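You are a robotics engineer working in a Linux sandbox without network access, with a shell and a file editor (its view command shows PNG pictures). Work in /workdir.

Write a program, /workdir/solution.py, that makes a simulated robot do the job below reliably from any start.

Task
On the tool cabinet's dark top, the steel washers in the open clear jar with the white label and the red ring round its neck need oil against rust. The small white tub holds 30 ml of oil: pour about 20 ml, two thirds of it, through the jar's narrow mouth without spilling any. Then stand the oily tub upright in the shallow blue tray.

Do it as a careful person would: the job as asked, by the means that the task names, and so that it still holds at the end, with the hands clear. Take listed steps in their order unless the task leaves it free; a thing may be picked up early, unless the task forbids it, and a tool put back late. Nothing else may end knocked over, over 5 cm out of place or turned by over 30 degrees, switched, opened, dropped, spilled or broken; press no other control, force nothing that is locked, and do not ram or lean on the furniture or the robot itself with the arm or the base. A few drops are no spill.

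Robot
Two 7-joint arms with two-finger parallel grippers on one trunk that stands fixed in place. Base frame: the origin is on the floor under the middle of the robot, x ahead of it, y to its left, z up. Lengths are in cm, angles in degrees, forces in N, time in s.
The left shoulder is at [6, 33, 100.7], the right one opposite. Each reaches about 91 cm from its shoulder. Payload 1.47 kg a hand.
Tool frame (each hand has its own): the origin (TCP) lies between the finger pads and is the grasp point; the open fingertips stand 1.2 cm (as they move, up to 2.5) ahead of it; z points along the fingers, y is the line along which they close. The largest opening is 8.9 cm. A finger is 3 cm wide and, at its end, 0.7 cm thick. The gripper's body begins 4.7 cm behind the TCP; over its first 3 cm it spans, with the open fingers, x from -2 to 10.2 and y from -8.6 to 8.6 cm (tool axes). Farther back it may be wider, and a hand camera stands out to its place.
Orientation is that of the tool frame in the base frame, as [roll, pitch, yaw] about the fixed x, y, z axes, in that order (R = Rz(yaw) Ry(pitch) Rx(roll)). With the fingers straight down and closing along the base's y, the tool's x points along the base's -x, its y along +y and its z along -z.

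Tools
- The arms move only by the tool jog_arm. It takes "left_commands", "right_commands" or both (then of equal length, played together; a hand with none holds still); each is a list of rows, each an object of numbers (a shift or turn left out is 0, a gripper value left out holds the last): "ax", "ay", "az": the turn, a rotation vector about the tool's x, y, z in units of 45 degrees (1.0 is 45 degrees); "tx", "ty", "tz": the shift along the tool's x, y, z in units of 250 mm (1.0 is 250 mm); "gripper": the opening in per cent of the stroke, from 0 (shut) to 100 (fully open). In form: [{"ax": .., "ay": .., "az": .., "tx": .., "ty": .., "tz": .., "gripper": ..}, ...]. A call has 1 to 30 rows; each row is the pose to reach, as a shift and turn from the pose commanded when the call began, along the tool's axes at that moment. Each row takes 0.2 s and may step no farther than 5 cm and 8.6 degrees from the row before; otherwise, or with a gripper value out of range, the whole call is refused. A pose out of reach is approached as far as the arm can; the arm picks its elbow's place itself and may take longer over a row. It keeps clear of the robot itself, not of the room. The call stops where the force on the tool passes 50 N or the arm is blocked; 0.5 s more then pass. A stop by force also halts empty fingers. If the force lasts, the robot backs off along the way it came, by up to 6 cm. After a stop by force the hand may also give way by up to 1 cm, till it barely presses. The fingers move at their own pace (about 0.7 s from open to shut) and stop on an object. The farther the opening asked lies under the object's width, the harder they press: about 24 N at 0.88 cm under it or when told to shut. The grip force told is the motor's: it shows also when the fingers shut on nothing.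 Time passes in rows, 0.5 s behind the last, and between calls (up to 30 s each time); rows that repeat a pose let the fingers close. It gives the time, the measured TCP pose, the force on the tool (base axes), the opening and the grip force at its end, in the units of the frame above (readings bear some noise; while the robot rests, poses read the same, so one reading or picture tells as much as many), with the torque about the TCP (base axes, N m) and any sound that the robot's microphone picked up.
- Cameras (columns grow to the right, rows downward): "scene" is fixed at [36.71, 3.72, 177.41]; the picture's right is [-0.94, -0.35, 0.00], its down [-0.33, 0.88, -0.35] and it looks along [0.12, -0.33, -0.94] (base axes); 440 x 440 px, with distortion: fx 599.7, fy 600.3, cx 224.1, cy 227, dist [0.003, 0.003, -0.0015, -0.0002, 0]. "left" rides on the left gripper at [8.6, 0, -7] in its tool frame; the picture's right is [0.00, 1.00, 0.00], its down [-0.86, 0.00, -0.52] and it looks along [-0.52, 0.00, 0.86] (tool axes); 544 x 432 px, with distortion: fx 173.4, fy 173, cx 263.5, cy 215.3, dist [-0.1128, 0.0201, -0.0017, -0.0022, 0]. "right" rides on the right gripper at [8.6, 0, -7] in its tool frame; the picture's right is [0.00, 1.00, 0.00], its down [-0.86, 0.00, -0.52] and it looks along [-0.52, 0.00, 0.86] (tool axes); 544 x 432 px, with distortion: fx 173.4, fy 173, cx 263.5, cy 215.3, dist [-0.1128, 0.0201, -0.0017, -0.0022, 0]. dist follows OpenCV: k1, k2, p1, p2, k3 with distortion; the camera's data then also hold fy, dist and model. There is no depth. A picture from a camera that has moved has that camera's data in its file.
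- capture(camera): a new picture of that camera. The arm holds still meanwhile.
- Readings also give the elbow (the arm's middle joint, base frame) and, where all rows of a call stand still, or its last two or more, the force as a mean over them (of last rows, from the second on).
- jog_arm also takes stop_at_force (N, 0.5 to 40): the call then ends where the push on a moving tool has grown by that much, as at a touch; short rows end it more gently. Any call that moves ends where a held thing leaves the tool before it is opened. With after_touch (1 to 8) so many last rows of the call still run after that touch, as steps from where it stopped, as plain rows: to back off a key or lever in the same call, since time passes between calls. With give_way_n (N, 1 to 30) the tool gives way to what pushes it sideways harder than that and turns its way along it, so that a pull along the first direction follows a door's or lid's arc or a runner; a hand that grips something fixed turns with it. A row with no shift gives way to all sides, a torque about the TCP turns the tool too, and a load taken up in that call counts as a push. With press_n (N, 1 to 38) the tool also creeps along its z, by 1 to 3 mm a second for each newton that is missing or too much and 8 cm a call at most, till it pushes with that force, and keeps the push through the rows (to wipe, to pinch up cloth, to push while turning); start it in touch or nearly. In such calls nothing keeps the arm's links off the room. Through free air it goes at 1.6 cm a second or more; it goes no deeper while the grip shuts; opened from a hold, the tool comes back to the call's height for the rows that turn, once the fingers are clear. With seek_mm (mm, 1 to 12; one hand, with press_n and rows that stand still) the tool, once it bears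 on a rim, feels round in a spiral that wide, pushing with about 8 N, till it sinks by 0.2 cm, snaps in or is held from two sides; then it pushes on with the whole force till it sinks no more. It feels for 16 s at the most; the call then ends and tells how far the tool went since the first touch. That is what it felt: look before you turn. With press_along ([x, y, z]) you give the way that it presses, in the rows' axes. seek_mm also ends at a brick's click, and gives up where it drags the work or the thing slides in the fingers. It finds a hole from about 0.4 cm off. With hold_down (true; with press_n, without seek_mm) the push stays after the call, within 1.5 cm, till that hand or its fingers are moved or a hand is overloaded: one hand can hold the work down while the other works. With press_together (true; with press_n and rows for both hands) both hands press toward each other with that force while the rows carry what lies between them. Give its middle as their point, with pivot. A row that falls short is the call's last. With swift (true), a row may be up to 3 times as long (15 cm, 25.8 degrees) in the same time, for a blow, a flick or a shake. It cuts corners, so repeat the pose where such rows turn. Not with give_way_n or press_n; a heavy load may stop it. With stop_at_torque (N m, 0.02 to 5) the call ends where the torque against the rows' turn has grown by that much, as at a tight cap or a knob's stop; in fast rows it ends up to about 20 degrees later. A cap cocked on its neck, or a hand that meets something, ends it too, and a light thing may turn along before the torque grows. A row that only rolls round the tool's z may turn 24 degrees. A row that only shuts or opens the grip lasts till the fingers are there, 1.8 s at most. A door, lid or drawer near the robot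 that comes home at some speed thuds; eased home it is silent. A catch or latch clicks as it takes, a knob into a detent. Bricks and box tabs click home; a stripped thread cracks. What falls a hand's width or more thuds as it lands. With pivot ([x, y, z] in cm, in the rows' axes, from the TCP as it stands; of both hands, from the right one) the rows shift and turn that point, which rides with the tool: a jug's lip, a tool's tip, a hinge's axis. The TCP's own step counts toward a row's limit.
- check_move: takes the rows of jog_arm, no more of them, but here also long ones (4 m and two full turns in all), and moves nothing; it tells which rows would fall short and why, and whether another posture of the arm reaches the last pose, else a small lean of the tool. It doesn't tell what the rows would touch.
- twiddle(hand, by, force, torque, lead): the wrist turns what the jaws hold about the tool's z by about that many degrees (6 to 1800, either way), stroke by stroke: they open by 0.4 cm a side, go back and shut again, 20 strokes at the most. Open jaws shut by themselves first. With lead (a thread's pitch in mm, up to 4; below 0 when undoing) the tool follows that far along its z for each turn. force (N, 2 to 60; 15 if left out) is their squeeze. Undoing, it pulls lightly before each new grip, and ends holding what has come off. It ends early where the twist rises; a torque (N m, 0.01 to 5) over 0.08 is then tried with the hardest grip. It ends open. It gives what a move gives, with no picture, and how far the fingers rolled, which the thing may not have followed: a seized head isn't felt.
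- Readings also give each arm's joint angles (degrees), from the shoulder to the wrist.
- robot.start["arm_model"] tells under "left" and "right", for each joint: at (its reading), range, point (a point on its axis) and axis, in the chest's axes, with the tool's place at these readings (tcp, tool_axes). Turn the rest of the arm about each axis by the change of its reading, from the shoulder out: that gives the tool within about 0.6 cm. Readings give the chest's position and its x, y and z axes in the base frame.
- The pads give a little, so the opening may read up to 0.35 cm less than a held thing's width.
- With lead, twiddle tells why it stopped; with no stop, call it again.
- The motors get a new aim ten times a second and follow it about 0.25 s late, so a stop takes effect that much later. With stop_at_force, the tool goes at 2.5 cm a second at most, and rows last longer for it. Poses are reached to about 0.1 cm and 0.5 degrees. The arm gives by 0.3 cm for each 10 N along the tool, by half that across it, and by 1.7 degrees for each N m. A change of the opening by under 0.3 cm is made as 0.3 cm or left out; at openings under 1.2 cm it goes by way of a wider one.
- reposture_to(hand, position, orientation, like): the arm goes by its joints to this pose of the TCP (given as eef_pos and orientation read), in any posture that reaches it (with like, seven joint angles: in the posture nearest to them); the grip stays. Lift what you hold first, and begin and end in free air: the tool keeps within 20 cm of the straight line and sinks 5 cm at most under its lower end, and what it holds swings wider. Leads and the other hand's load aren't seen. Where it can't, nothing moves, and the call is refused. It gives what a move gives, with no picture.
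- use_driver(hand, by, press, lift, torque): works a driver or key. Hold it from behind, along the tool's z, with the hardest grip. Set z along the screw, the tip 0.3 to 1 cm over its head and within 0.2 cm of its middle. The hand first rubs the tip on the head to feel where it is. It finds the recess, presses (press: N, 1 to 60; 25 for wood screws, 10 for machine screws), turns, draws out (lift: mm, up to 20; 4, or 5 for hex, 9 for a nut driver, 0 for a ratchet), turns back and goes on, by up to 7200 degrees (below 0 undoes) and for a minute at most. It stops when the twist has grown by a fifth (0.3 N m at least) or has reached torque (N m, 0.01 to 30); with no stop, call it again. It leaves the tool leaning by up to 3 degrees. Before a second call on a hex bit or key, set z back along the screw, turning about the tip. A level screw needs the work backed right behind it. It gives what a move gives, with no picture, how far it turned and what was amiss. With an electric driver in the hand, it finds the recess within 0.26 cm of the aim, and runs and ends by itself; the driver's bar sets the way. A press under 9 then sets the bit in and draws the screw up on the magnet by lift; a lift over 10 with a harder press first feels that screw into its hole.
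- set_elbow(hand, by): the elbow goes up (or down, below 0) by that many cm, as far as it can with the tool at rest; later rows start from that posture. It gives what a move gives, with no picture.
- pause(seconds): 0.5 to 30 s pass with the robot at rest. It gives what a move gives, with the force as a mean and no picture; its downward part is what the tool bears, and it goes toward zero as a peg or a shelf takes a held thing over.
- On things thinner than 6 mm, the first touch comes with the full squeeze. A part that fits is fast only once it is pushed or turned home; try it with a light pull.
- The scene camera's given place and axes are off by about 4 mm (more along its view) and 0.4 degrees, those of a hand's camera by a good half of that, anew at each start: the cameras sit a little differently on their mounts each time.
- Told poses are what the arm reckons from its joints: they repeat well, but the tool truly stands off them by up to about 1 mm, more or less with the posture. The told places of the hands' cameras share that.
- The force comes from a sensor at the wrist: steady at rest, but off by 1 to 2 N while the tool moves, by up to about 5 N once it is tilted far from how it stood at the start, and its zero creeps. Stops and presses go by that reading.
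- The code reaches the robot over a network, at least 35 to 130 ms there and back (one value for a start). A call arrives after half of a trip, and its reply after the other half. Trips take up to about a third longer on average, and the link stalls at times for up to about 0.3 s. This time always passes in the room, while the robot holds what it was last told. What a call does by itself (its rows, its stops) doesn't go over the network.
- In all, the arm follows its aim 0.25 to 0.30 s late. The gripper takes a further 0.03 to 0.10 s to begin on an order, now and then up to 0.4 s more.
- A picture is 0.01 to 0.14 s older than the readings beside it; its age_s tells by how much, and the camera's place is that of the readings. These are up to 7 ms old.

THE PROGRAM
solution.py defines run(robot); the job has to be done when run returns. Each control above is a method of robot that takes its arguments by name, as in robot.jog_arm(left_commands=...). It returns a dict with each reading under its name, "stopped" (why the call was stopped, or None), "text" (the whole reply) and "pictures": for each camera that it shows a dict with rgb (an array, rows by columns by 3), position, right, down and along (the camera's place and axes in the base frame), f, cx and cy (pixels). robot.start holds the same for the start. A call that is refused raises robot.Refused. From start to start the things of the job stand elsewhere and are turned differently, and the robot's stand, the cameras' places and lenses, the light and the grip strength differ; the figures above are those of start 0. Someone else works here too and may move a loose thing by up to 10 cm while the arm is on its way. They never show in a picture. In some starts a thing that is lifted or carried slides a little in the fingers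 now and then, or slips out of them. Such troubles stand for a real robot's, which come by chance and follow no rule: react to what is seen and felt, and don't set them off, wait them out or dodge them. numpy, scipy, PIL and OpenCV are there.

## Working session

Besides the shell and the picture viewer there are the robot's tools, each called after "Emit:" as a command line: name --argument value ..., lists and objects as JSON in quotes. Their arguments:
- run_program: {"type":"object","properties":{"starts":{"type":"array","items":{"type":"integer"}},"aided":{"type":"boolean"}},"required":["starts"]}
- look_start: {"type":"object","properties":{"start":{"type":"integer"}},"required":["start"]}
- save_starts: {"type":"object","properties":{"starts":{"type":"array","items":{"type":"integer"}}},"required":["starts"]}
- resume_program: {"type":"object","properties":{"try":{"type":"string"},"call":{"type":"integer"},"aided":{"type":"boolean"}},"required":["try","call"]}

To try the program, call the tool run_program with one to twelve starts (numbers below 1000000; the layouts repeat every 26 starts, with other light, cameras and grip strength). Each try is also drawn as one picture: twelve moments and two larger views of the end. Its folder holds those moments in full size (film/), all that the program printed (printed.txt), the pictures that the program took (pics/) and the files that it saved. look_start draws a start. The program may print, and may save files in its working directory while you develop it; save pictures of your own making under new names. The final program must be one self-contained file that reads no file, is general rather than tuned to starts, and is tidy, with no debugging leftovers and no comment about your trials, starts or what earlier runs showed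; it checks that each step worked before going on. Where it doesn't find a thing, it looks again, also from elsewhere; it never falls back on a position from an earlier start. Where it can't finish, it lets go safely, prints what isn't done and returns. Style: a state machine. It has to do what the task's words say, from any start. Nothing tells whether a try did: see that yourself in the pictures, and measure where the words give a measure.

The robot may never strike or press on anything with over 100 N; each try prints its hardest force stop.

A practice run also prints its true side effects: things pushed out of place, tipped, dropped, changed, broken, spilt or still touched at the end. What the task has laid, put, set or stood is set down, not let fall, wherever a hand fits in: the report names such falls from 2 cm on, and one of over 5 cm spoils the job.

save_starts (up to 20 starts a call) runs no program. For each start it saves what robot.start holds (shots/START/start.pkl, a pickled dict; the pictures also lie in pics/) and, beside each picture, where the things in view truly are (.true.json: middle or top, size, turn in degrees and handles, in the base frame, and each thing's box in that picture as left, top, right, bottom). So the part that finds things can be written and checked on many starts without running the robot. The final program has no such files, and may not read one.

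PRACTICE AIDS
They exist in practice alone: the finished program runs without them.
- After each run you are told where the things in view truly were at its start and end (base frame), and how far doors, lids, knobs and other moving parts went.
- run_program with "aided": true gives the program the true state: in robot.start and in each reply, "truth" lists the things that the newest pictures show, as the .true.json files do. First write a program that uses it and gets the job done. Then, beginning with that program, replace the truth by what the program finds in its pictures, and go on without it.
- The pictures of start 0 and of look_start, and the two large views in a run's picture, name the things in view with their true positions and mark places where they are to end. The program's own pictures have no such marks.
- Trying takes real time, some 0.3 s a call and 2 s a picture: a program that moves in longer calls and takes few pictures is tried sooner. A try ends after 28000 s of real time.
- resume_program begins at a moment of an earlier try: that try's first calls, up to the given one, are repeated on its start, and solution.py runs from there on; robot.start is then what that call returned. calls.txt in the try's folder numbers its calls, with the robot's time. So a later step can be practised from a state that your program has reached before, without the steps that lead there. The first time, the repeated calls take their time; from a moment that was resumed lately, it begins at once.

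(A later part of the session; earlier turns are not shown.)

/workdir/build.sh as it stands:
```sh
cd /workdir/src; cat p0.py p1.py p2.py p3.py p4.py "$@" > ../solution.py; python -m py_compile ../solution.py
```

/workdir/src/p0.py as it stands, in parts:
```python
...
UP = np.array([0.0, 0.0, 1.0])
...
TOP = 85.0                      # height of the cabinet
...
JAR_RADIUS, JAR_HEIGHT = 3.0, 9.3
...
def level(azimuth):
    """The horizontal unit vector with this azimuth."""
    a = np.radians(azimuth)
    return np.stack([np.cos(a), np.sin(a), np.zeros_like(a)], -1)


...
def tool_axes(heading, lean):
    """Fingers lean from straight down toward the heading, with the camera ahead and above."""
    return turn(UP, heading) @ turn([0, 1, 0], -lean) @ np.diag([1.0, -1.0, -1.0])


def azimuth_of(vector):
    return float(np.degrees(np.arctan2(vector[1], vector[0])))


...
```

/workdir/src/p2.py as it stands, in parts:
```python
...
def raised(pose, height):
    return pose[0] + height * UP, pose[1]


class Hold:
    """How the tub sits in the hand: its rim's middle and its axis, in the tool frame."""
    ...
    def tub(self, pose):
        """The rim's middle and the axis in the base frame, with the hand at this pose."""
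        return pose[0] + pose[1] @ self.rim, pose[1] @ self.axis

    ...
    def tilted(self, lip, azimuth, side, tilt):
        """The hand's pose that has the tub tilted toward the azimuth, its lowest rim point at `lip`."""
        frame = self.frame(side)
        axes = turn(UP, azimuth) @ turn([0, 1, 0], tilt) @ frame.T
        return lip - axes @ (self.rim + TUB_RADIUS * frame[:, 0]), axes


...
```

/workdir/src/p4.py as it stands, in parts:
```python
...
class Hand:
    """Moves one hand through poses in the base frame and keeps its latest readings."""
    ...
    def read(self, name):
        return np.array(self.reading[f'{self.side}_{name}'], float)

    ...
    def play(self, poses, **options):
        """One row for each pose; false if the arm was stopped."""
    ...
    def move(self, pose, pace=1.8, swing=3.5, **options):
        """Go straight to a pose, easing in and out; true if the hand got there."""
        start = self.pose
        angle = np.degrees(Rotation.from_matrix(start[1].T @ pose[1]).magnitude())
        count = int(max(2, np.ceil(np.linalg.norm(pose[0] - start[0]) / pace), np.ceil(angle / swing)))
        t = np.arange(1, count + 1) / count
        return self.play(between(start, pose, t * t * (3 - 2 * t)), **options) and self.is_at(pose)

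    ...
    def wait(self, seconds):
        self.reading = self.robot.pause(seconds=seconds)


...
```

```bash
cd /workdir; cat > src/dev_side.py <<'EOF'

np.set_printoptions(precision=2, suppress=True, linewidth=200)
def run(robot):
    import os; P = eval(open('/workdir/src/table.txt').read())[int(os.path.basename(os.getcwd())[:3])]
    hand = Hand(robot, 'right')
    r = robot.capture(camera='right'); hand.reading = {**robot.start, **r}
    T = {t['name']: t for t in r['truth']}
    p = hand.pose; ax = Hold().axis
    hold = Hold(p[1].T @ (np.array(T['tub']['centre']) - p[0]) + 2.25 * ax, ax)
    az = azimuth_of(hold.tub(p)[1]); jar = np.r_[T['washer jar']['centre'][:2], TOP]
    def pose(t):
        h = P['h'] + 0.1 * max(0, 40 - t)
        return hold.tilted(jar + (JAR_HEIGHT + h) * UP + P.get('fwd', 0) * level(az) + P.get('side', 0) * level(az + 90), az, 0, t)
    hand.move(pose(33), pace=0.3, swing=1); hand.wait(1.5)
    left = Hand(robot, 'left'); left.reading = hand.reading
    A = tool_axes(-70, 65)
    goal = np.array([45.5, -12.0, 92.0]), A
    e = Rotation.from_matrix(A).as_euler('xyz', degrees=True).tolist()
    left.reading = robot.reposture_to(hand='left', position=[42, 5, 108], orientation=e)
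    print(left.move(goal, stop_at_force=5), left.pose[0])
    hand.reading = left.reading
    robot.capture(camera='left')
    hand.play([pose(t) for t in np.linspace(33, 40, 8)[1:]])
    ts = np.arange(40, 62.01, P['step'])[1:]
    for k in range(0, len(ts), 15):
        hand.play([pose(t) for t in ts[k:k + 15]])
        robot.capture(camera='left')
    hand.wait(3)
    hand.play([pose(t) for t in np.linspace(62, 33, 13)[1:]])
    robot.capture(camera='left')
    hand.move(raised(hand.pose, 12))
    robot.capture(camera='left'); robot.capture(camera='right'); robot.capture(camera='scene')
EOF
echo "{50:dict(fwd=-0.6,h=3.8,step=0.15)}" > src/table.txt; sh build.sh dev_side.py
```

```text
(no output)
```

Emit:
resume_program --try "027_start104" --call 36 --aided true

```text
start 104: the program ran to its end; ended at 118 s after 34 calls; force stops 0; side effects: spilled 4 ml or g; spilled 4 ml, and the words allow no drop; washer tub is still touched; something was spilt; picture: runs/050_start104/film.png
truly, at the start (base frame, cm): tub middle [57.0, -33.5, 87.2], turned 166.0 degrees; washer jar middle [49.9, -22.6, 89.6], turned 68.0 degrees; parts tray middle [62.0, -11.3, 85.9], turned -82.0 degrees; spray bottle trigger middle [69.5, -30.5, 107.5], turned to -0.0 degrees (shut 0.0, open 20.0); washer middle [48.8, -22.8, 85.5], turned 68.0 degrees; washer middle [50.6, -23.5, 85.5], turned 68.0 degrees; washer middle [50.3, -21.5, 85.5], turned 68.0 degrees; jar lid middle [61.0, 2.0, 85.7], turned -90.0 degrees; spray bottle middle [70.7, -34.0, 98.5], turned -70.0 degrees
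truly, at the end (base frame, cm): tub middle [50.2, -27.3, 110.8], turned -130.0 degrees; washer jar middle [49.9, -22.6, 89.6], turned 68.0 degrees; parts tray middle [62.0, -11.3, 85.9], turned -82.0 degrees; spray bottle trigger middle [69.5, -30.5, 107.5], turned to -0.0 degrees (shut 0.0, open 20.0); top tool cabinet drawer middle [58.8, -10.0, 75.3], slid to 0.0 (shut 0.0, open 37.5); jar lid middle [61.0, 2.0, 85.7], turned -90.0 degrees; spray bottle middle [70.7, -34.0, 98.5], turned -70.0 degrees; sponge middle [77.7, -22.0, 86.6]; bench power supply middle [81.9, 12.0, 92.3], turned -90.0 degrees
truly, parts that move: spray bottle trigger turns from 0 (shut) to 20 (open) degrees: -0 at the start, -0 to -0 on the way, -0 at the end; top tool cabinet drawer slides from 0 (shut) to 375 (open) mm: 0 at the start, 0 to 0 on the way, 0 at the end; second tool cabinet drawer slides from 0 (shut) to 375 (open) mm: 0 at the start, 0 to 0 on the way, 0 at the end; supply amps knob turns from -45 (shut) to 45 (open) degrees: -45 at the start, -45 to -45 on the way, -45 at the end; supply volts knob turns from -45 (shut) to 45 (open) degrees: -45 at the start, -45 to -45 on the way, -45 at the end; supply power switch turns from -14 (shut) to 14 (open) degrees: -14 at the start, -14 to -14 on the way, -14 at the end; third tool cabinet drawer slides from 0 (shut) to 375 (open) mm: 0 at the start, 0 to 0 on the way, 0 at the end
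True [ 45.55 -11.96  92.02]
```

```bash
cd /workdir/runs/050_start104; ls pics | grep png; python - <<'EOF'
import glob, json, numpy as np
from PIL import Image
fs=sorted(glob.glob('pics/*left.png'))
ims=[]
for f in fs:
    im=Image.open(f).convert('RGB'); ims.append(im)
print(len(ims), ims[0].size)
W=Image.new('RGB',(544*2,432*2))
for i,k in enumerate([0,5,-2,-1]): W.paste(ims[k],(544*(i%2),432*(i//2)))
W.save('/tmp/a.png')
EOF
```

```text
046_right.png
047_right.png
054_left.png
058_left.png
060_left.png
063_left.png
065_left.png
068_left.png
070_left.png
073_left.png
075_left.png
078_left.png
080_left.png
084_left.png
086_left.png
087_right.png
088_scene.png
13 (544, 432)
```

View /tmp/a.png

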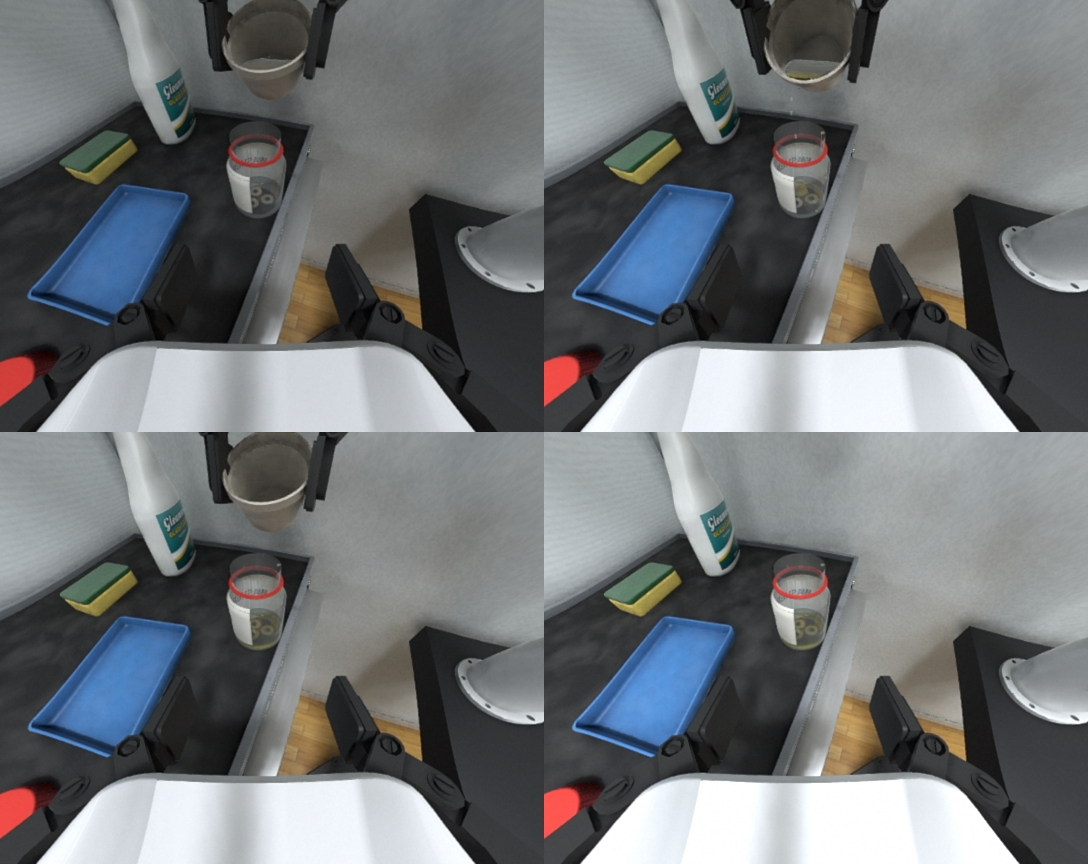

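```bash
cd /workdir/runs/050_start104; python - <<'EOF'
import glob, json, numpy as np
from PIL import Image
fs=sorted(glob.glob('pics/*left.png'))[1:11]
W=Image.new('RGB',(270*5,450*2))
for i,f in enumerate(fs):
    im=Image.open(f).convert('RGB').crop((215,45,305,195)).resize((270,450),Image.LANCZOS); W.paste(im,(270*(i%5),450*(i//5)))
W.save('/tmp/a.png')
EOF
```

```text
(no output)
```

View /tmp/a.png

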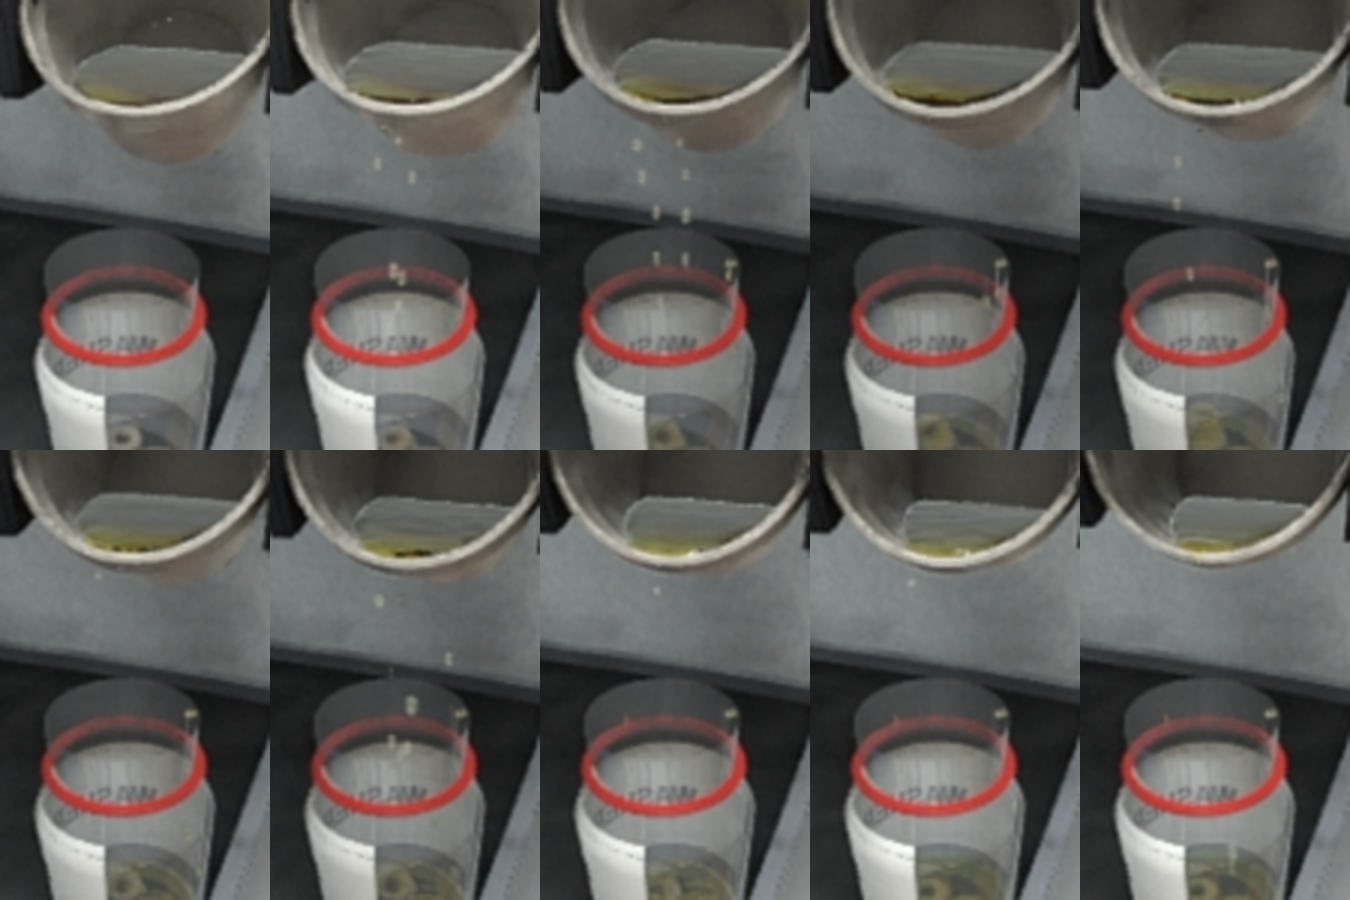

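```bash
cd /workdir; python - <<'EOF'
s=open('src/dev_side.py').read()
s=s.replace("goal = np.array([45.5, -12.0, 92.0]), A","goal = np.array([49.9, -14.5, 91.0]), A").replace("tool_axes(-70, 65)","tool_axes(-88, 68)")
s=s.replace("range(0, len(ts), 15)","range(0, len(ts), P['n'])").replace("ts[k:k + 15]","ts[k:k + P['n']]")
s=s.replace("robot.capture(camera='right'); robot.capture(camera='scene')","pass")
open('src/dev_side.py','w').write(s)
EOF
echo "{51:dict(fwd=-0.6,h=3.8,step=0.15,n=4),52:dict(fwd=-0.6,h=2.6,step=0.15,n=4),53:dict(fwd=-0.6,h=5.2,step=0.15,n=4)}" > src/table.txt; sh build.sh dev_side.py
```

```text
(no output)
```

Emit:
resume_program --try "027_start104" --call 36 --aided true

```text
start 104: the program ran to its end; ended at 141 s after 86 calls; force stops 0; side effects: spilled 2 ml, and the words allow no drop; washer tub is still touched; something was spilt; picture: runs/051_start104/film.png
truly, at the start (base frame, cm): tub middle [57.0, -33.5, 87.2], turned 166.0 degrees; washer jar middle [49.9, -22.6, 89.6], turned 68.0 degrees; parts tray middle [62.0, -11.3, 85.9], turned -82.0 degrees; spray bottle trigger middle [69.5, -30.5, 107.5], turned to -0.0 degrees (shut 0.0, open 20.0); washer middle [48.8, -22.8, 85.5], turned 68.0 degrees; washer middle [50.6, -23.5, 85.5], turned 68.0 degrees; washer middle [50.3, -21.5, 85.5], turned 68.0 degrees; jar lid middle [61.0, 2.0, 85.7], turned -90.0 degrees; spray bottle middle [70.7, -34.0, 98.5], turned -70.0 degrees
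truly, at the end (base frame, cm): tub middle [50.1, -27.4, 110.9], turned -130.0 degrees; washer jar middle [49.9, -22.6, 89.6], turned 68.0 degrees; parts tray middle [62.0, -11.3, 85.9], turned -82.0 degrees; top tool cabinet drawer middle [58.8, -10.0, 75.3], slid to 0.0 (shut 0.0, open 37.5); spray bottle trigger middle [69.5, -30.5, 107.5], turned to -0.0 degrees (shut 0.0, open 20.0); jar lid middle [61.0, 2.0, 85.7], turned -90.0 degrees; spray bottle middle [70.7, -34.0, 98.5], turned -70.0 degrees; sponge middle [77.7, -22.0, 86.6]; bench power supply cord middle [89.8, -4.0, 89.4]; bench power supply middle [81.9, 12.0, 92.3], turned -90.0 degrees
truly, parts that move: spray bottle trigger turns from 0 (shut) to 20 (open) degrees: -0 at the start, -0 to -0 on the way, -0 at the end; top tool cabinet drawer slides from 0 (shut) to 375 (open) mm: 0 at the start, 0 to 0 on the way, 0 at the end; second tool cabinet drawer slides from 0 (shut) to 375 (open) mm: 0 at the start, 0 to 0 on the way, 0 at the end; supply amps knob turns from -45 (shut) to 45 (open) degrees: -45 at the start, -45 to -45 on the way, -45 at the end; supply volts knob turns from -45 (shut) to 45 (open) degrees: -45 at the start, -45 to -45 on the way, -45 at the end; supply power switch turns from -14 (shut) to 14 (open) degrees: -14 at the start, -14 to -14 on the way, -14 at the end; third tool cabinet drawer slides from 0 (shut) to 375 (open) mm: 0 at the start, 0 to 0 on the way, 0 at the end
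True [ 49.98 -14.42  90.94]
```

Emit:
resume_program --try "027_start104" --call 36 --aided true

```text
start 104: the program ran to its end; ended at 139 s after 86 calls; force stops 0; side effects: washer tub is still touched; picture: runs/052_start104/film.png
truly, at the start (base frame, cm): tub middle [57.0, -33.5, 87.2], turned 166.0 degrees; washer jar middle [49.9, -22.6, 89.6], turned 68.0 degrees; parts tray middle [62.0, -11.3, 85.9], turned -82.0 degrees; spray bottle trigger middle [69.5, -30.5, 107.5], turned to -0.0 degrees (shut 0.0, open 20.0); washer middle [48.8, -22.8, 85.5], turned 68.0 degrees; washer middle [50.6, -23.5, 85.5], turned 68.0 degrees; washer middle [50.3, -21.5, 85.5], turned 68.0 degrees; jar lid middle [61.0, 2.0, 85.7], turned -90.0 degrees; spray bottle middle [70.7, -34.0, 98.5], turned -70.0 degrees
truly, at the end (base frame, cm): tub middle [50.1, -27.4, 109.7], turned -130.0 degrees; washer jar middle [49.9, -22.6, 89.6], turned 68.0 degrees; parts tray middle [62.0, -11.3, 85.9], turned -82.0 degrees; top tool cabinet drawer middle [58.8, -10.0, 75.3], slid to 0.0 (shut 0.0, open 37.5); spray bottle trigger middle [69.5, -30.5, 107.5], turned to -0.0 degrees (shut 0.0, open 20.0); jar lid middle [61.0, 2.0, 85.7], turned -90.0 degrees; spray bottle middle [70.7, -34.0, 98.5], turned -70.0 degrees; sponge middle [77.7, -22.0, 86.6]; bench power supply cord middle [89.8, -4.0, 89.4]; bench power supply middle [81.9, 12.0, 92.3], turned -90.0 degrees
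truly, parts that move: spray bottle trigger turns from 0 (shut) to 20 (open) degrees: -0 at the start, -0 to -0 on the way, -0 at the end; top tool cabinet drawer slides from 0 (shut) to 375 (open) mm: 0 at the start, 0 to 0 on the way, 0 at the end; second tool cabinet drawer slides from 0 (shut) to 375 (open) mm: 0 at the start, 0 to 0 on the way, 0 at the end; supply amps knob turns from -45 (shut) to 45 (open) degrees: -45 at the start, -45 to -45 on the way, -45 at the end; supply volts knob turns from -45 (shut) to 45 (open) degrees: -45 at the start, -45 to -45 on the way, -45 at the end; supply power switch turns from -14 (shut) to 14 (open) degrees: -14 at the start, -14 to -14 on the way, -14 at the end; third tool cabinet drawer slides from 0 (shut) to 375 (open) mm: 0 at the start, 0 to 0 on the way, 0 at the end
True [ 49.99 -14.53  91.08]
```

Emit:
resume_program --try "027_start104" --call 36 --aided true

```text
start 104: the program ran to its end; ended at 139 s after 86 calls; force stops 0; side effects: washer tub is still touched; picture: runs/053_start104/film.png
truly, at the start (base frame, cm): tub middle [57.0, -33.5, 87.2], turned 166.0 degrees; washer jar middle [49.9, -22.6, 89.6], turned 68.0 degrees; parts tray middle [62.0, -11.3, 85.9], turned -82.0 degrees; spray bottle trigger middle [69.5, -30.5, 107.5], turned to -0.0 degrees (shut 0.0, open 20.0); washer middle [48.8, -22.8, 85.5], turned 68.0 degrees; washer middle [50.6, -23.5, 85.5], turned 68.0 degrees; washer middle [50.3, -21.5, 85.5], turned 68.0 degrees; jar lid middle [61.0, 2.0, 85.7], turned -90.0 degrees; spray bottle middle [70.7, -34.0, 98.5], turned -70.0 degrees
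truly, at the end (base frame, cm): tub middle [50.2, -27.2, 112.2], turned -130.0 degrees; washer jar middle [49.9, -22.6, 89.6], turned 68.0 degrees; parts tray middle [62.0, -11.3, 85.9], turned -82.0 degrees; top tool cabinet drawer middle [58.8, -10.0, 75.3], slid to 0.0 (shut 0.0, open 37.5); jar lid middle [61.0, 2.0, 85.7], turned -90.0 degrees; spray bottle trigger middle [69.5, -30.5, 107.5], turned to -0.0 degrees (shut 0.0, open 20.0); spray bottle middle [70.7, -34.0, 98.5], turned -70.0 degrees; sponge middle [77.7, -22.0, 86.6]; bench power supply cord middle [89.8, -4.0, 89.4]; bench power supply middle [81.9, 12.0, 92.3], turned -90.0 degrees
truly, parts that move: spray bottle trigger turns from 0 (shut) to 20 (open) degrees: -0 at the start, -0 to -0 on the way, -0 at the end; top tool cabinet drawer slides from 0 (shut) to 375 (open) mm: 0 at the start, 0 to 0 on the way, 0 at the end; second tool cabinet drawer slides from 0 (shut) to 375 (open) mm: 0 at the start, 0 to 0 on the way, 0 at the end; supply amps knob turns from -45 (shut) to 45 (open) degrees: -45 at the start, -45 to -45 on the way, -45 at the end; supply volts knob turns from -45 (shut) to 45 (open) degrees: -45 at the start, -45 to -45 on the way, -45 at the end; supply power switch turns from -14 (shut) to 14 (open) degrees: -14 at the start, -14 to -14 on the way, -14 at the end; third tool cabinet drawer slides from 0 (shut) to 375 (open) mm: 0 at the start, 0 to 0 on the way, 0 at the end
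True [ 50.05 -14.53  91.1 ]
```

```bash
cd /workdir/runs; python - <<'EOF'
import glob, json, numpy as np
from PIL import Image
from scipy import ndimage
W=Image.new('RGB',(440*3,760))
for j,r in enumerate(['051','052','053']):
    fs=sorted(glob.glob(r+'_start104/pics/*left.png'))[1:-2]
    A=np.stack([np.asarray(Image.open(f).convert('RGB'),float) for f in fs])
    A/=A[:,:, :100].mean((1,2,3),keepdims=True)/A[:,:,:100].mean()
    med=ndimage.median_filter(A[:,0:200,205:320],size=(7,1,1,1))
    d=(A[:,0:200,205:320]-med)[...,0]
    mx=d.max(0)
    out=np.median(A[:,0:200,205:320],0)*0.7
    out[...,0]+=np.clip(mx-8,0,60)*4; out[...,1]+=np.clip(mx-8,0,60)*4
    W.paste(Image.fromarray(np.clip(out,0,255).astype('uint8')).resize((437,760),Image.LANCZOS),(440*j,0))
W.save('/tmp/a.png')
EOF
```

```text
(no output)
```

View /tmp/a.png

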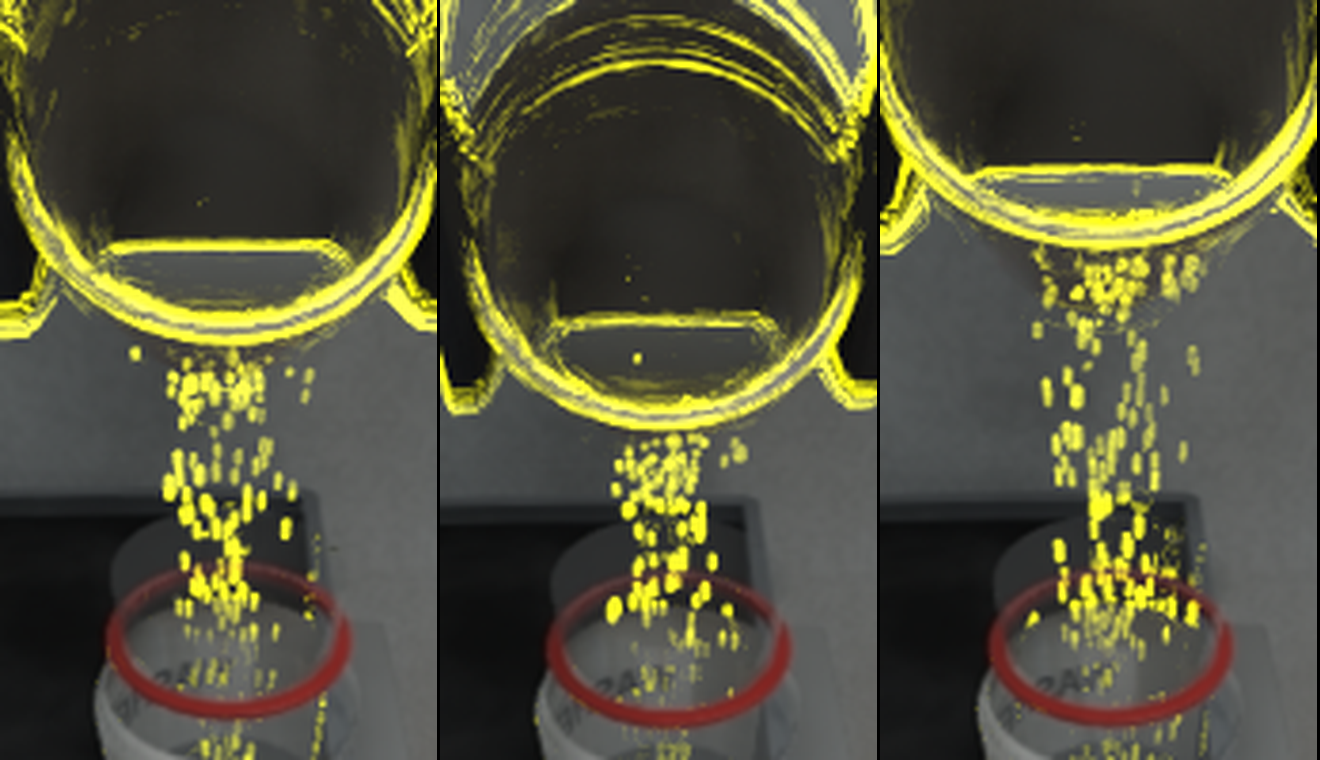

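```bash
cd /workdir; echo "{54:dict(fwd=-0.6,h=3.8,step=1),55:dict(fwd=-0.6,h=3.8,step=2),56:dict(fwd=-0.6,h=2.2,step=0.15),57:dict(fwd=-0.6,h=2.6,side=0.7,step=1),58:dict(fwd=-0.6,h=2.6,side=0.7,step=2),59:dict(fwd=-0.6,h=1.8,step=2)}" > src/table.txt; sh build.sh dev_res.py
```

```text
(no output)
```

Emit:
resume_program --try "027_start104" --call 36 --aided true

```text
start 104: the program ran to its end; ended at 70 s after 6 calls; force stops 0; side effects: washer tub is still touched; picture: runs/054_start104/film.png
truly, at the start (base frame, cm): tub middle [57.0, -33.5, 87.2], turned 166.0 degrees; washer jar middle [49.9, -22.6, 89.6], turned 68.0 degrees; parts tray middle [62.0, -11.3, 85.9], turned -82.0 degrees; spray bottle trigger middle [69.5, -30.5, 107.5], turned to -0.0 degrees (shut 0.0, open 20.0); washer middle [48.8, -22.8, 85.5], turned 68.0 degrees; washer middle [50.6, -23.5, 85.5], turned 68.0 degrees; washer middle [50.3, -21.5, 85.5], turned 68.0 degrees; jar lid middle [61.0, 2.0, 85.7], turned -90.0 degrees; spray bottle middle [70.7, -34.0, 98.5], turned -70.0 degrees
truly, at the end (base frame, cm): tub middle [50.1, -27.4, 98.9], turned -130.0 degrees; washer jar middle [49.9, -22.6, 89.6], turned 68.0 degrees; parts tray middle [62.0, -11.3, 85.9], turned -82.0 degrees; spray bottle trigger middle [69.5, -30.5, 107.5], turned to -0.0 degrees (shut 0.0, open 20.0); spray bottle middle [70.7, -34.0, 98.5], turned -70.0 degrees; top tool cabinet drawer middle [58.8, -10.0, 75.3], slid to 0.0 (shut 0.0, open 37.5); sponge middle [77.7, -22.0, 86.6]; jar lid middle [61.0, 2.0, 85.7], turned -90.0 degrees; second tool cabinet drawer middle [58.8, -10.0, 64.4], slid to 0.0 (shut 0.0, open 37.5); supply amps knob middle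 [73.8, 8.9, 91.0], turned to -45.0 degrees (shut -45.0, open 45.0)
truly, parts that move: spray bottle trigger turns from 0 (shut) to 20 (open) degrees: -0 at the start, -0 to -0 on the way, -0 at the end; top tool cabinet drawer slides from 0 (shut) to 375 (open) mm: 0 at the start, 0 to 0 on the way, 0 at the end; second tool cabinet drawer slides from 0 (shut) to 375 (open) mm: 0 at the start, 0 to 0 on the way, 0 at the end; supply amps knob turns from -45 (shut) to 45 (open) degrees: -45 at the start, -45 to -45 on the way, -45 at the end
{'fwd': -0.6, 'h': 3.8, 'step': 1} True dt 6.4 [-14.   -6.2  16.3 118.7  14.9  68.  -96.5] [ -8.8  -3.   26.2 114.1 -15.6  73.6 -70.8] [0.6 0.4 0. ]
```

Emit:
resume_program --try "027_start104" --call 36 --aided true

```text
start 104: the program ran to its end; ended at 67 s after 6 calls; force stops 0; side effects: washer tub is still touched; picture: runs/055_start104/film.png
truly, at the start (base frame, cm): tub middle [57.0, -33.5, 87.2], turned 166.0 degrees; washer jar middle [49.9, -22.6, 89.6], turned 68.0 degrees; parts tray middle [62.0, -11.3, 85.9], turned -82.0 degrees; spray bottle trigger middle [69.5, -30.5, 107.5], turned to -0.0 degrees (shut 0.0, open 20.0); washer middle [48.8, -22.8, 85.5], turned 68.0 degrees; washer middle [50.6, -23.5, 85.5], turned 68.0 degrees; washer middle [50.3, -21.5, 85.5], turned 68.0 degrees; jar lid middle [61.0, 2.0, 85.7], turned -90.0 degrees; spray bottle middle [70.7, -34.0, 98.5], turned -70.0 degrees
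truly, at the end (base frame, cm): tub middle [50.1, -27.4, 98.9], turned -130.0 degrees; washer jar middle [49.9, -22.6, 89.6], turned 68.0 degrees; parts tray middle [62.0, -11.3, 85.9], turned -82.0 degrees; spray bottle trigger middle [69.5, -30.5, 107.5], turned to -0.0 degrees (shut 0.0, open 20.0); spray bottle middle [70.7, -34.0, 98.5], turned -70.0 degrees; top tool cabinet drawer middle [58.8, -10.0, 75.3], slid to 0.0 (shut 0.0, open 37.5); sponge middle [77.7, -22.0, 86.6]; jar lid middle [61.0, 2.0, 85.7], turned -90.0 degrees; second tool cabinet drawer middle [58.8, -10.0, 64.4], slid to 0.0 (shut 0.0, open 37.5); supply amps knob middle [73.8, 8.9, 91.0], turned to -45.0 degrees (shut -45.0, open 45.0)
truly, parts that move: spray bottle trigger turns from 0 (shut) to 20 (open) degrees: -0 at the start, -0 to -0 on the way, -0 at the end; top tool cabinet drawer slides from 0 (shut) to 375 (open) mm: 0 at the start, 0 to 0 on the way, 0 at the end; second tool cabinet drawer slides from 0 (shut) to 375 (open) mm: 0 at the start, 0 to 0 on the way, 0 at the end; supply amps knob turns from -45 (shut) to 45 (open) degrees: -45 at the start, -45 to -45 on the way, -45 at the end
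{'fwd': -0.6, 'h': 3.8, 'step': 2} True dt 3.6 [-14.   -6.2  16.3 118.7  14.9  68.  -96.5] [ -8.8  -2.7  26.2 113.8 -15.6  73.8 -70.9] [ 0.5  0.2 -0.2]
```

Emit:
resume_program --try "027_start104" --call 36 --aided true

```text
start 104: the program ran to its end; ended at 108 s after 12 calls; force stops 0; side effects: spilled 4 ml or g; spilled 4 ml, and the words allow no drop; washer tub is still touched; something was spilt; picture: runs/056_start104/film.png
truly, at the start (base frame, cm): tub middle [57.0, -33.5, 87.2], turned 166.0 degrees; washer jar middle [49.9, -22.6, 89.6], turned 68.0 degrees; parts tray middle [62.0, -11.3, 85.9], turned -82.0 degrees; spray bottle trigger middle [69.5, -30.5, 107.5], turned to -0.0 degrees (shut 0.0, open 20.0); washer middle [48.8, -22.8, 85.5], turned 68.0 degrees; washer middle [50.6, -23.5, 85.5], turned 68.0 degrees; washer middle [50.3, -21.5, 85.5], turned 68.0 degrees; jar lid middle [61.0, 2.0, 85.7], turned -90.0 degrees; spray bottle middle [70.7, -34.0, 98.5], turned -70.0 degrees
truly, at the end (base frame, cm): tub middle [50.1, -27.4, 97.3], turned -130.0 degrees; washer jar middle [49.9, -22.6, 89.6], turned 68.0 degrees; parts tray middle [62.0, -11.3, 85.9], turned -82.0 degrees; spray bottle trigger middle [69.5, -30.5, 107.5], turned to -0.0 degrees (shut 0.0, open 20.0); spray bottle middle [70.7, -34.0, 98.5], turned -70.0 degrees; top tool cabinet drawer middle [58.8, -10.0, 75.3], slid to 0.0 (shut 0.0, open 37.5); sponge middle [77.7, -22.0, 86.6]; jar lid middle [61.0, 2.0, 85.7], turned -90.0 degrees; second tool cabinet drawer middle [58.8, -10.0, 64.4], slid to 0.0 (shut 0.0, open 37.5); supply amps knob middle [73.8, 8.9, 91.0], turned to -45.0 degrees (shut -45.0, open 45.0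)
truly, parts that move: spray bottle trigger turns from 0 (shut) to 20 (open) degrees: -0 at the start, -0 to -0 on the way, -0 at the end; top tool cabinet drawer slides from 0 (shut) to 375 (open) mm: 0 at the start, 0 to 0 on the way, 0 at the end; second tool cabinet drawer slides from 0 (shut) to 375 (open) mm: 0 at the start, 0 to 0 on the way, 0 at the end; supply amps knob turns from -45 (shut) to 45 (open) degrees: -45 at the start, -45 to -45 on the way, -45 at the end
{'fwd': -0.6, 'h': 2.2, 'step': 0.15} True dt 43.4 [-13.8  -5.5  16.3 120.6  15.   65.4 -97. ] [ -8.4  -2.6  25.9 116.3 -16.3  70.8 -69.4] [0.6 0.4 0.2]
```

Emit:
resume_program --try "027_start104" --call 36 --aided true

```text
start 104: the program ran to its end; ended at 71 s after 6 calls; force stops 0; side effects: washer tub is still touched; picture: runs/057_start104/film.png
truly, at the start (base frame, cm): tub middle [57.0, -33.5, 87.2], turned 166.0 degrees; washer jar middle [49.9, -22.6, 89.6], turned 68.0 degrees; parts tray middle [62.0, -11.3, 85.9], turned -82.0 degrees; spray bottle trigger middle [69.5, -30.5, 107.5], turned to -0.0 degrees (shut 0.0, open 20.0); washer middle [48.8, -22.8, 85.5], turned 68.0 degrees; washer middle [50.6, -23.5, 85.5], turned 68.0 degrees; washer middle [50.3, -21.5, 85.5], turned 68.0 degrees; jar lid middle [61.0, 2.0, 85.7], turned -90.0 degrees; spray bottle middle [70.7, -34.0, 98.5], turned -70.0 degrees
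truly, at the end (base frame, cm): tub middle [49.5, -27.4, 97.7], turned -130.0 degrees; washer jar middle [49.9, -22.6, 89.6], turned 68.0 degrees; parts tray middle [62.0, -11.3, 85.9], turned -82.0 degrees; spray bottle trigger middle [69.5, -30.5, 107.5], turned to -0.0 degrees (shut 0.0, open 20.0); spray bottle middle [70.7, -34.0, 98.5], turned -70.0 degrees; top tool cabinet drawer middle [58.8, -10.0, 75.3], slid to 0.0 (shut 0.0, open 37.5); sponge middle [77.7, -22.0, 86.6]; jar lid middle [61.0, 2.0, 85.7], turned -90.0 degrees; second tool cabinet drawer middle [58.8, -10.0, 64.4], slid to 0.0 (shut 0.0, open 37.5); supply amps knob middle [73.8, 8.9, 91.0], turned to -45.0 degrees (shut -45.0, open 45.0)
truly, parts that move: spray bottle trigger turns from 0 (shut) to 20 (open) degrees: -0 at the start, -0 to -0 on the way, -0 at the end; top tool cabinet drawer slides from 0 (shut) to 375 (open) mm: 0 at the start, 0 to 0 on the way, 0 at the end; second tool cabinet drawer slides from 0 (shut) to 375 (open) mm: 0 at the start, 0 to 0 on the way, 0 at the end; supply amps knob turns from -45 (shut) to 45 (open) degrees: -45 at the start, -45 to -45 on the way, -45 at the end
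{'fwd': -0.6, 'h': 2.6, 'side': 0.7, 'step': 1} True dt 6.4 [-13.9  -7.1  16.2 121.5  15.3  66.1 -97.2] [ -9.3  -4.3  26.6 117.3 -15.   71.2 -70.7] [ 0.9  0.3 -0.1]
```

Emit:
resume_program --try "027_start104" --call 36 --aided true

```text
start 104: the program ran to its end; ended at 68 s after 6 calls; force stops 0; side effects: washer tub is still touched; picture: runs/058_start104/film.png
truly, at the start (base frame, cm): tub middle [57.0, -33.5, 87.2], turned 166.0 degrees; washer jar middle [49.9, -22.6, 89.6], turned 68.0 degrees; parts tray middle [62.0, -11.3, 85.9], turned -82.0 degrees; spray bottle trigger middle [69.5, -30.5, 107.5], turned to -0.0 degrees (shut 0.0, open 20.0); washer middle [48.8, -22.8, 85.5], turned 68.0 degrees; washer middle [50.6, -23.5, 85.5], turned 68.0 degrees; washer middle [50.3, -21.5, 85.5], turned 68.0 degrees; jar lid middle [61.0, 2.0, 85.7], turned -90.0 degrees; spray bottle middle [70.7, -34.0, 98.5], turned -70.0 degrees
truly, at the end (base frame, cm): tub middle [49.5, -27.4, 97.7], turned -130.0 degrees; washer jar middle [49.9, -22.6, 89.6], turned 68.0 degrees; parts tray middle [62.0, -11.3, 85.9], turned -82.0 degrees; spray bottle trigger middle [69.5, -30.5, 107.5], turned to -0.0 degrees (shut 0.0, open 20.0); spray bottle middle [70.7, -34.0, 98.5], turned -70.0 degrees; top tool cabinet drawer middle [58.8, -10.0, 75.3], slid to 0.0 (shut 0.0, open 37.5); sponge middle [77.7, -22.0, 86.6]; jar lid middle [61.0, 2.0, 85.7], turned -90.0 degrees; second tool cabinet drawer middle [58.8, -10.0, 64.4], slid to 0.0 (shut 0.0, open 37.5); supply amps knob middle [73.8, 8.9, 91.0], turned to -45.0 degrees (shut -45.0, open 45.0)
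truly, parts that move: spray bottle trigger turns from 0 (shut) to 20 (open) degrees: -0 at the start, -0 to -0 on the way, -0 at the end; top tool cabinet drawer slides from 0 (shut) to 375 (open) mm: 0 at the start, 0 to 0 on the way, 0 at the end; second tool cabinet drawer slides from 0 (shut) to 375 (open) mm: 0 at the start, 0 to 0 on the way, 0 at the end; supply amps knob turns from -45 (shut) to 45 (open) degrees: -45 at the start, -45 to -45 on the way, -45 at the end
{'fwd': -0.6, 'h': 2.6, 'side': 0.7, 'step': 2} True dt 3.6 [-13.9  -7.1  16.2 121.5  15.4  66.1 -97.2] [ -9.2  -3.9  26.7 117.  -15.4  71.5 -70.3] [ 0.9  0.2 -0.1]
```

Emit:
resume_program --try "027_start104" --call 36 --aided true

```text
start 104: the program ran to its end; ended at 69 s after 6 calls; force stops 0; side effects: washer tub is still touched; picture: runs/059_start104/film.png
truly, at the start (base frame, cm): tub middle [57.0, -33.5, 87.2], turned 166.0 degrees; washer jar middle [49.9, -22.6, 89.6], turned 68.0 degrees; parts tray middle [62.0, -11.3, 85.9], turned -82.0 degrees; spray bottle trigger middle [69.5, -30.5, 107.5], turned to -0.0 degrees (shut 0.0, open 20.0); washer middle [48.8, -22.8, 85.5], turned 68.0 degrees; washer middle [50.6, -23.5, 85.5], turned 68.0 degrees; washer middle [50.3, -21.5, 85.5], turned 68.0 degrees; jar lid middle [61.0, 2.0, 85.7], turned -90.0 degrees; spray bottle middle [70.7, -34.0, 98.5], turned -70.0 degrees
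truly, at the end (base frame, cm): tub middle [50.2, -27.3, 96.9], turned -130.0 degrees; washer jar middle [49.9, -22.6, 89.6], turned 68.0 degrees; parts tray middle [62.0, -11.3, 85.9], turned -82.0 degrees; spray bottle trigger middle [69.5, -30.5, 107.5], turned to -0.0 degrees (shut 0.0, open 20.0); spray bottle middle [70.7, -34.0, 98.5], turned -70.0 degrees; top tool cabinet drawer middle [58.8, -10.0, 75.3], slid to 0.0 (shut 0.0, open 37.5); sponge middle [77.7, -22.0, 86.6]; jar lid middle [61.0, 2.0, 85.7], turned -90.0 degrees; second tool cabinet drawer middle [58.8, -10.0, 64.4], slid to 0.0 (shut 0.0, open 37.5); supply amps knob middle [73.8, 8.9, 91.0], turned to -45.0 degrees (shut -45.0, open 45.0)
truly, parts that move: spray bottle trigger turns from 0 (shut) to 20 (open) degrees: -0 at the start, -0 to -0 on the way, -0 at the end; top tool cabinet drawer slides from 0 (shut) to 375 (open) mm: 0 at the start, 0 to 0 on the way, 0 at the end; second tool cabinet drawer slides from 0 (shut) to 375 (open) mm: 0 at the start, 0 to 0 on the way, 0 at the end; supply amps knob turns from -45 (shut) to 45 (open) degrees: -45 at the start, -45 to -45 on the way, -45 at the end
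{'fwd': -0.6, 'h': 1.8, 'step': 2} True dt 3.7 [-13.8  -5.3  16.4 121.   15.   64.8 -97. ] [ -8.4  -2.2  25.9 116.5 -16.3  70.7 -69.8] [ 0.3  0.1 -0.5]
```

```bash
cd /workdir; echo "{60:dict(fwd=0.7,h=2.6,step=2),61:dict(fwd=-2.0,h=2.6,step=2),62:dict(fwd=-0.6,h=2.6,side=1.2,step=2),63:dict(fwd=-0.6,h=2.6,side=1.2,step=1),64:dict(fwd=-0.6,h=2.6,side=-1.2,step=2)}" > src/table.txt; sh build.sh dev_res.py
```

```text
(no output)
```

Emit:
resume_program --try "027_start104" --call 36 --aided true

```text
start 104: the program ran to its end; ended at 68 s after 6 calls; force stops 0; side effects: washer tub is still touched; picture: runs/060_start104/film.png
truly, at the start (base frame, cm): tub middle [57.0, -33.5, 87.2], turned 166.0 degrees; washer jar middle [49.9, -22.6, 89.6], turned 68.0 degrees; parts tray middle [62.0, -11.3, 85.9], turned -82.0 degrees; spray bottle trigger middle [69.5, -30.5, 107.5], turned to -0.0 degrees (shut 0.0, open 20.0); washer middle [48.8, -22.8, 85.5], turned 68.0 degrees; washer middle [50.6, -23.5, 85.5], turned 68.0 degrees; washer middle [50.3, -21.5, 85.5], turned 68.0 degrees; jar lid middle [61.0, 2.0, 85.7], turned -90.0 degrees; spray bottle middle [70.7, -34.0, 98.5], turned -70.0 degrees
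truly, at the end (base frame, cm): tub middle [50.1, -26.0, 97.7], turned -130.0 degrees; washer jar middle [49.9, -22.6, 89.6], turned 68.0 degrees; parts tray middle [62.0, -11.3, 85.9], turned -82.0 degrees; spray bottle trigger middle [69.5, -30.5, 107.5], turned to -0.0 degrees (shut 0.0, open 20.0); spray bottle middle [70.7, -34.0, 98.5], turned -70.0 degrees; top tool cabinet drawer middle [58.8, -10.0, 75.3], slid to 0.0 (shut 0.0, open 37.5); sponge middle [77.7, -22.0, 86.6]; jar lid middle [61.0, 2.0, 85.7], turned -90.0 degrees; second tool cabinet drawer middle [58.8, -10.0, 64.4], slid to 0.0 (shut 0.0, open 37.5); supply amps knob middle [73.8, 8.9, 91.0], turned to -45.0 degrees (shut -45.0, open 45.0)
truly, parts that move: spray bottle trigger turns from 0 (shut) to 20 (open) degrees: -0 at the start, -0 to -0 on the way, -0 at the end; top tool cabinet drawer slides from 0 (shut) to 375 (open) mm: 0 at the start, 0 to 0 on the way, 0 at the end; second tool cabinet drawer slides from 0 (shut) to 375 (open) mm: 0 at the start, 0 to 0 on the way, 0 at the end; supply amps knob turns from -45 (shut) to 45 (open) degrees: -45 at the start, -45 to -45 on the way, -45 at the end
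{'fwd': 0.7, 'h': 2.6, 'step': 2} True dt 3.6 [-13.1  -5.7  17.2 120.3  15.1  65.6 -95.4] [ -7.6  -1.7  26.9 114.6 -16.3  72.5 -68.5] [ 0.6  0.5 -0.3]
```

Emit:
resume_program --try "027_start104" --call 36 --aided true

```text
start 104: the program ran to its end; ended at 69 s after 6 calls; force stops 0; side effects: washer tub is still touched; picture: runs/061_start104/film.png
truly, at the start (base frame, cm): tub middle [57.0, -33.5, 87.2], turned 166.0 degrees; washer jar middle [49.9, -22.6, 89.6], turned 68.0 degrees; parts tray middle [62.0, -11.3, 85.9], turned -82.0 degrees; spray bottle trigger middle [69.5, -30.5, 107.5], turned to -0.0 degrees (shut 0.0, open 20.0); washer middle [48.8, -22.8, 85.5], turned 68.0 degrees; washer middle [50.6, -23.5, 85.5], turned 68.0 degrees; washer middle [50.3, -21.5, 85.5], turned 68.0 degrees; jar lid middle [61.0, 2.0, 85.7], turned -90.0 degrees; spray bottle middle [70.7, -34.0, 98.5], turned -70.0 degrees
truly, at the end (base frame, cm): tub middle [50.2, -28.7, 97.7], turned -131.0 degrees; washer jar middle [49.9, -22.6, 89.6], turned 68.0 degrees; parts tray middle [62.0, -11.3, 85.9], turned -82.0 degrees; spray bottle trigger middle [69.5, -30.5, 107.5], turned to -0.0 degrees (shut 0.0, open 20.0); spray bottle middle [70.7, -34.0, 98.5], turned -70.0 degrees; top tool cabinet drawer middle [58.8, -10.0, 75.3], slid to 0.0 (shut 0.0, open 37.5); sponge middle [77.7, -22.0, 86.6]; jar lid middle [61.0, 2.0, 85.7], turned -90.0 degrees; second tool cabinet drawer middle [58.8, -10.0, 64.4], slid to 0.0 (shut 0.0, open 37.5); supply amps knob middle [73.8, 8.9, 91.0], turned to -45.0 degrees (shut -45.0, open 45.0)
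truly, parts that move: spray bottle trigger turns from 0 (shut) to 20 (open) degrees: -0 at the start, -0 to -0 on the way, -0 at the end; top tool cabinet drawer slides from 0 (shut) to 375 (open) mm: 0 at the start, 0 to 0 on the way, 0 at the end; second tool cabinet drawer slides from 0 (shut) to 375 (open) mm: 0 at the start, 0 to 0 on the way, 0 at the end; supply amps knob turns from -45 (shut) to 45 (open) degrees: -45 at the start, -45 to -45 on the way, -45 at the end
{'fwd': -2.0, 'h': 2.6, 'step': 2} True dt 3.6 [-14.7  -5.6  15.3 120.   14.7  66.5 -98.6] [ -9.4  -3.3  25.1 116.4 -16.   71.1 -72.1] [ 0.5  0.4 -0.3]
```

Emit:
resume_program --try "027_start104" --call 36 --aided true

```text
start 104: the program ran to its end; ended at 68 s after 6 calls; force stops 0; side effects: washer tub is still touched; picture: runs/062_start104/film.png
truly, at the start (base frame, cm): tub middle [57.0, -33.5, 87.2], turned 166.0 degrees; washer jar middle [49.9, -22.6, 89.6], turned 68.0 degrees; parts tray middle [62.0, -11.3, 85.9], turned -82.0 degrees; spray bottle trigger middle [69.5, -30.5, 107.5], turned to -0.0 degrees (shut 0.0, open 20.0); washer middle [48.8, -22.8, 85.5], turned 68.0 degrees; washer middle [50.6, -23.5, 85.5], turned 68.0 degrees; washer middle [50.3, -21.5, 85.5], turned 68.0 degrees; jar lid middle [61.0, 2.0, 85.7], turned -90.0 degrees; spray bottle middle [70.7, -34.0, 98.5], turned -70.0 degrees
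truly, at the end (base frame, cm): tub middle [49.0, -27.4, 97.7], turned -130.0 degrees; washer jar middle [49.9, -22.6, 89.6], turned 68.0 degrees; parts tray middle [62.0, -11.3, 85.9], turned -82.0 degrees; spray bottle trigger middle [69.5, -30.5, 107.5], turned to -0.0 degrees (shut 0.0, open 20.0); spray bottle middle [70.7, -34.0, 98.5], turned -70.0 degrees; top tool cabinet drawer middle [58.8, -10.0, 75.3], slid to 0.0 (shut 0.0, open 37.5); sponge middle [77.7, -22.0, 86.6]; jar lid middle [61.0, 2.0, 85.7], turned -90.0 degrees; second tool cabinet drawer middle [58.8, -10.0, 64.4], slid to 0.0 (shut 0.0, open 37.5); supply amps knob middle [73.8, 8.9, 91.0], turned to -45.0 degrees (shut -45.0, open 45.0)
truly, parts that move: spray bottle trigger turns from 0 (shut) to 20 (open) degrees: -0 at the start, -0 to -0 on the way, -0 at the end; top tool cabinet drawer slides from 0 (shut) to 375 (open) mm: 0 at the start, 0 to 0 on the way, 0 at the end; second tool cabinet drawer slides from 0 (shut) to 375 (open) mm: 0 at the start, 0 to 0 on the way, 0 at the end; supply amps knob turns from -45 (shut) to 45 (open) degrees: -45 at the start, -45 to -45 on the way, -45 at the end
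{'fwd': -0.6, 'h': 2.6, 'side': 1.2, 'step': 2} True dt 3.6 [-13.9  -8.2  16.1 122.6  15.7  66.2 -97.5] [ -9.7  -4.9  27.2 117.8 -14.9  71.6 -70.7] [0.9 0.1 0.2]
```

Emit:
resume_program --try "027_start104" --call 36 --aided true

```text
start 104: the program ran to its end; ended at 71 s after 6 calls; force stops 0; side effects: spilled 1 ml, and the words allow no drop; washer tub is still touched; picture: runs/063_start104/film.png
truly, at the start (base frame, cm): tub middle [57.0, -33.5, 87.2], turned 166.0 degrees; washer jar middle [49.9, -22.6, 89.6], turned 68.0 degrees; parts tray middle [62.0, -11.3, 85.9], turned -82.0 degrees; spray bottle trigger middle [69.5, -30.5, 107.5], turned to -0.0 degrees (shut 0.0, open 20.0); washer middle [48.8, -22.8, 85.5], turned 68.0 degrees; washer middle [50.6, -23.5, 85.5], turned 68.0 degrees; washer middle [50.3, -21.5, 85.5], turned 68.0 degrees; jar lid middle [61.0, 2.0, 85.7], turned -90.0 degrees; spray bottle middle [70.7, -34.0, 98.5], turned -70.0 degrees
truly, at the end (base frame, cm): tub middle [49.0, -27.5, 97.7], turned -130.0 degrees; washer jar middle [49.9, -22.6, 89.6], turned 68.0 degrees; parts tray middle [62.0, -11.3, 85.9], turned -82.0 degrees; spray bottle trigger middle [69.5, -30.5, 107.5], turned to -0.0 degrees (shut 0.0, open 20.0); spray bottle middle [70.7, -34.0, 98.5], turned -70.0 degrees; top tool cabinet drawer middle [58.8, -10.0, 75.3], slid to 0.0 (shut 0.0, open 37.5); sponge middle [77.7, -22.0, 86.6]; jar lid middle [61.0, 2.0, 85.7], turned -90.0 degrees; second tool cabinet drawer middle [58.8, -10.0, 64.4], slid to 0.0 (shut 0.0, open 37.5); supply amps knob middle [73.8, 8.9, 91.0], turned to -45.0 degrees (shut -45.0, open 45.0)
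truly, parts that move: spray bottle trigger turns from 0 (shut) to 20 (open) degrees: -0 at the start, -0 to -0 on the way, -0 at the end; top tool cabinet drawer slides from 0 (shut) to 375 (open) mm: 0 at the start, 0 to 0 on the way, 0 at the end; second tool cabinet drawer slides from 0 (shut) to 375 (open) mm: 0 at the start, 0 to 0 on the way, 0 at the end; supply amps knob turns from -45 (shut) to 45 (open) degrees: -45 at the start, -45 to -45 on the way, -45 at the end
{'fwd': -0.6, 'h': 2.6, 'side': 1.2, 'step': 1} True dt 6.5 [-13.9  -7.8  16.1 122.2  15.5  66.5 -97.3] [-10.   -5.5  27.3 118.4 -14.6  70.9 -70.8] [ 0.4  0.7 -0.1]
```

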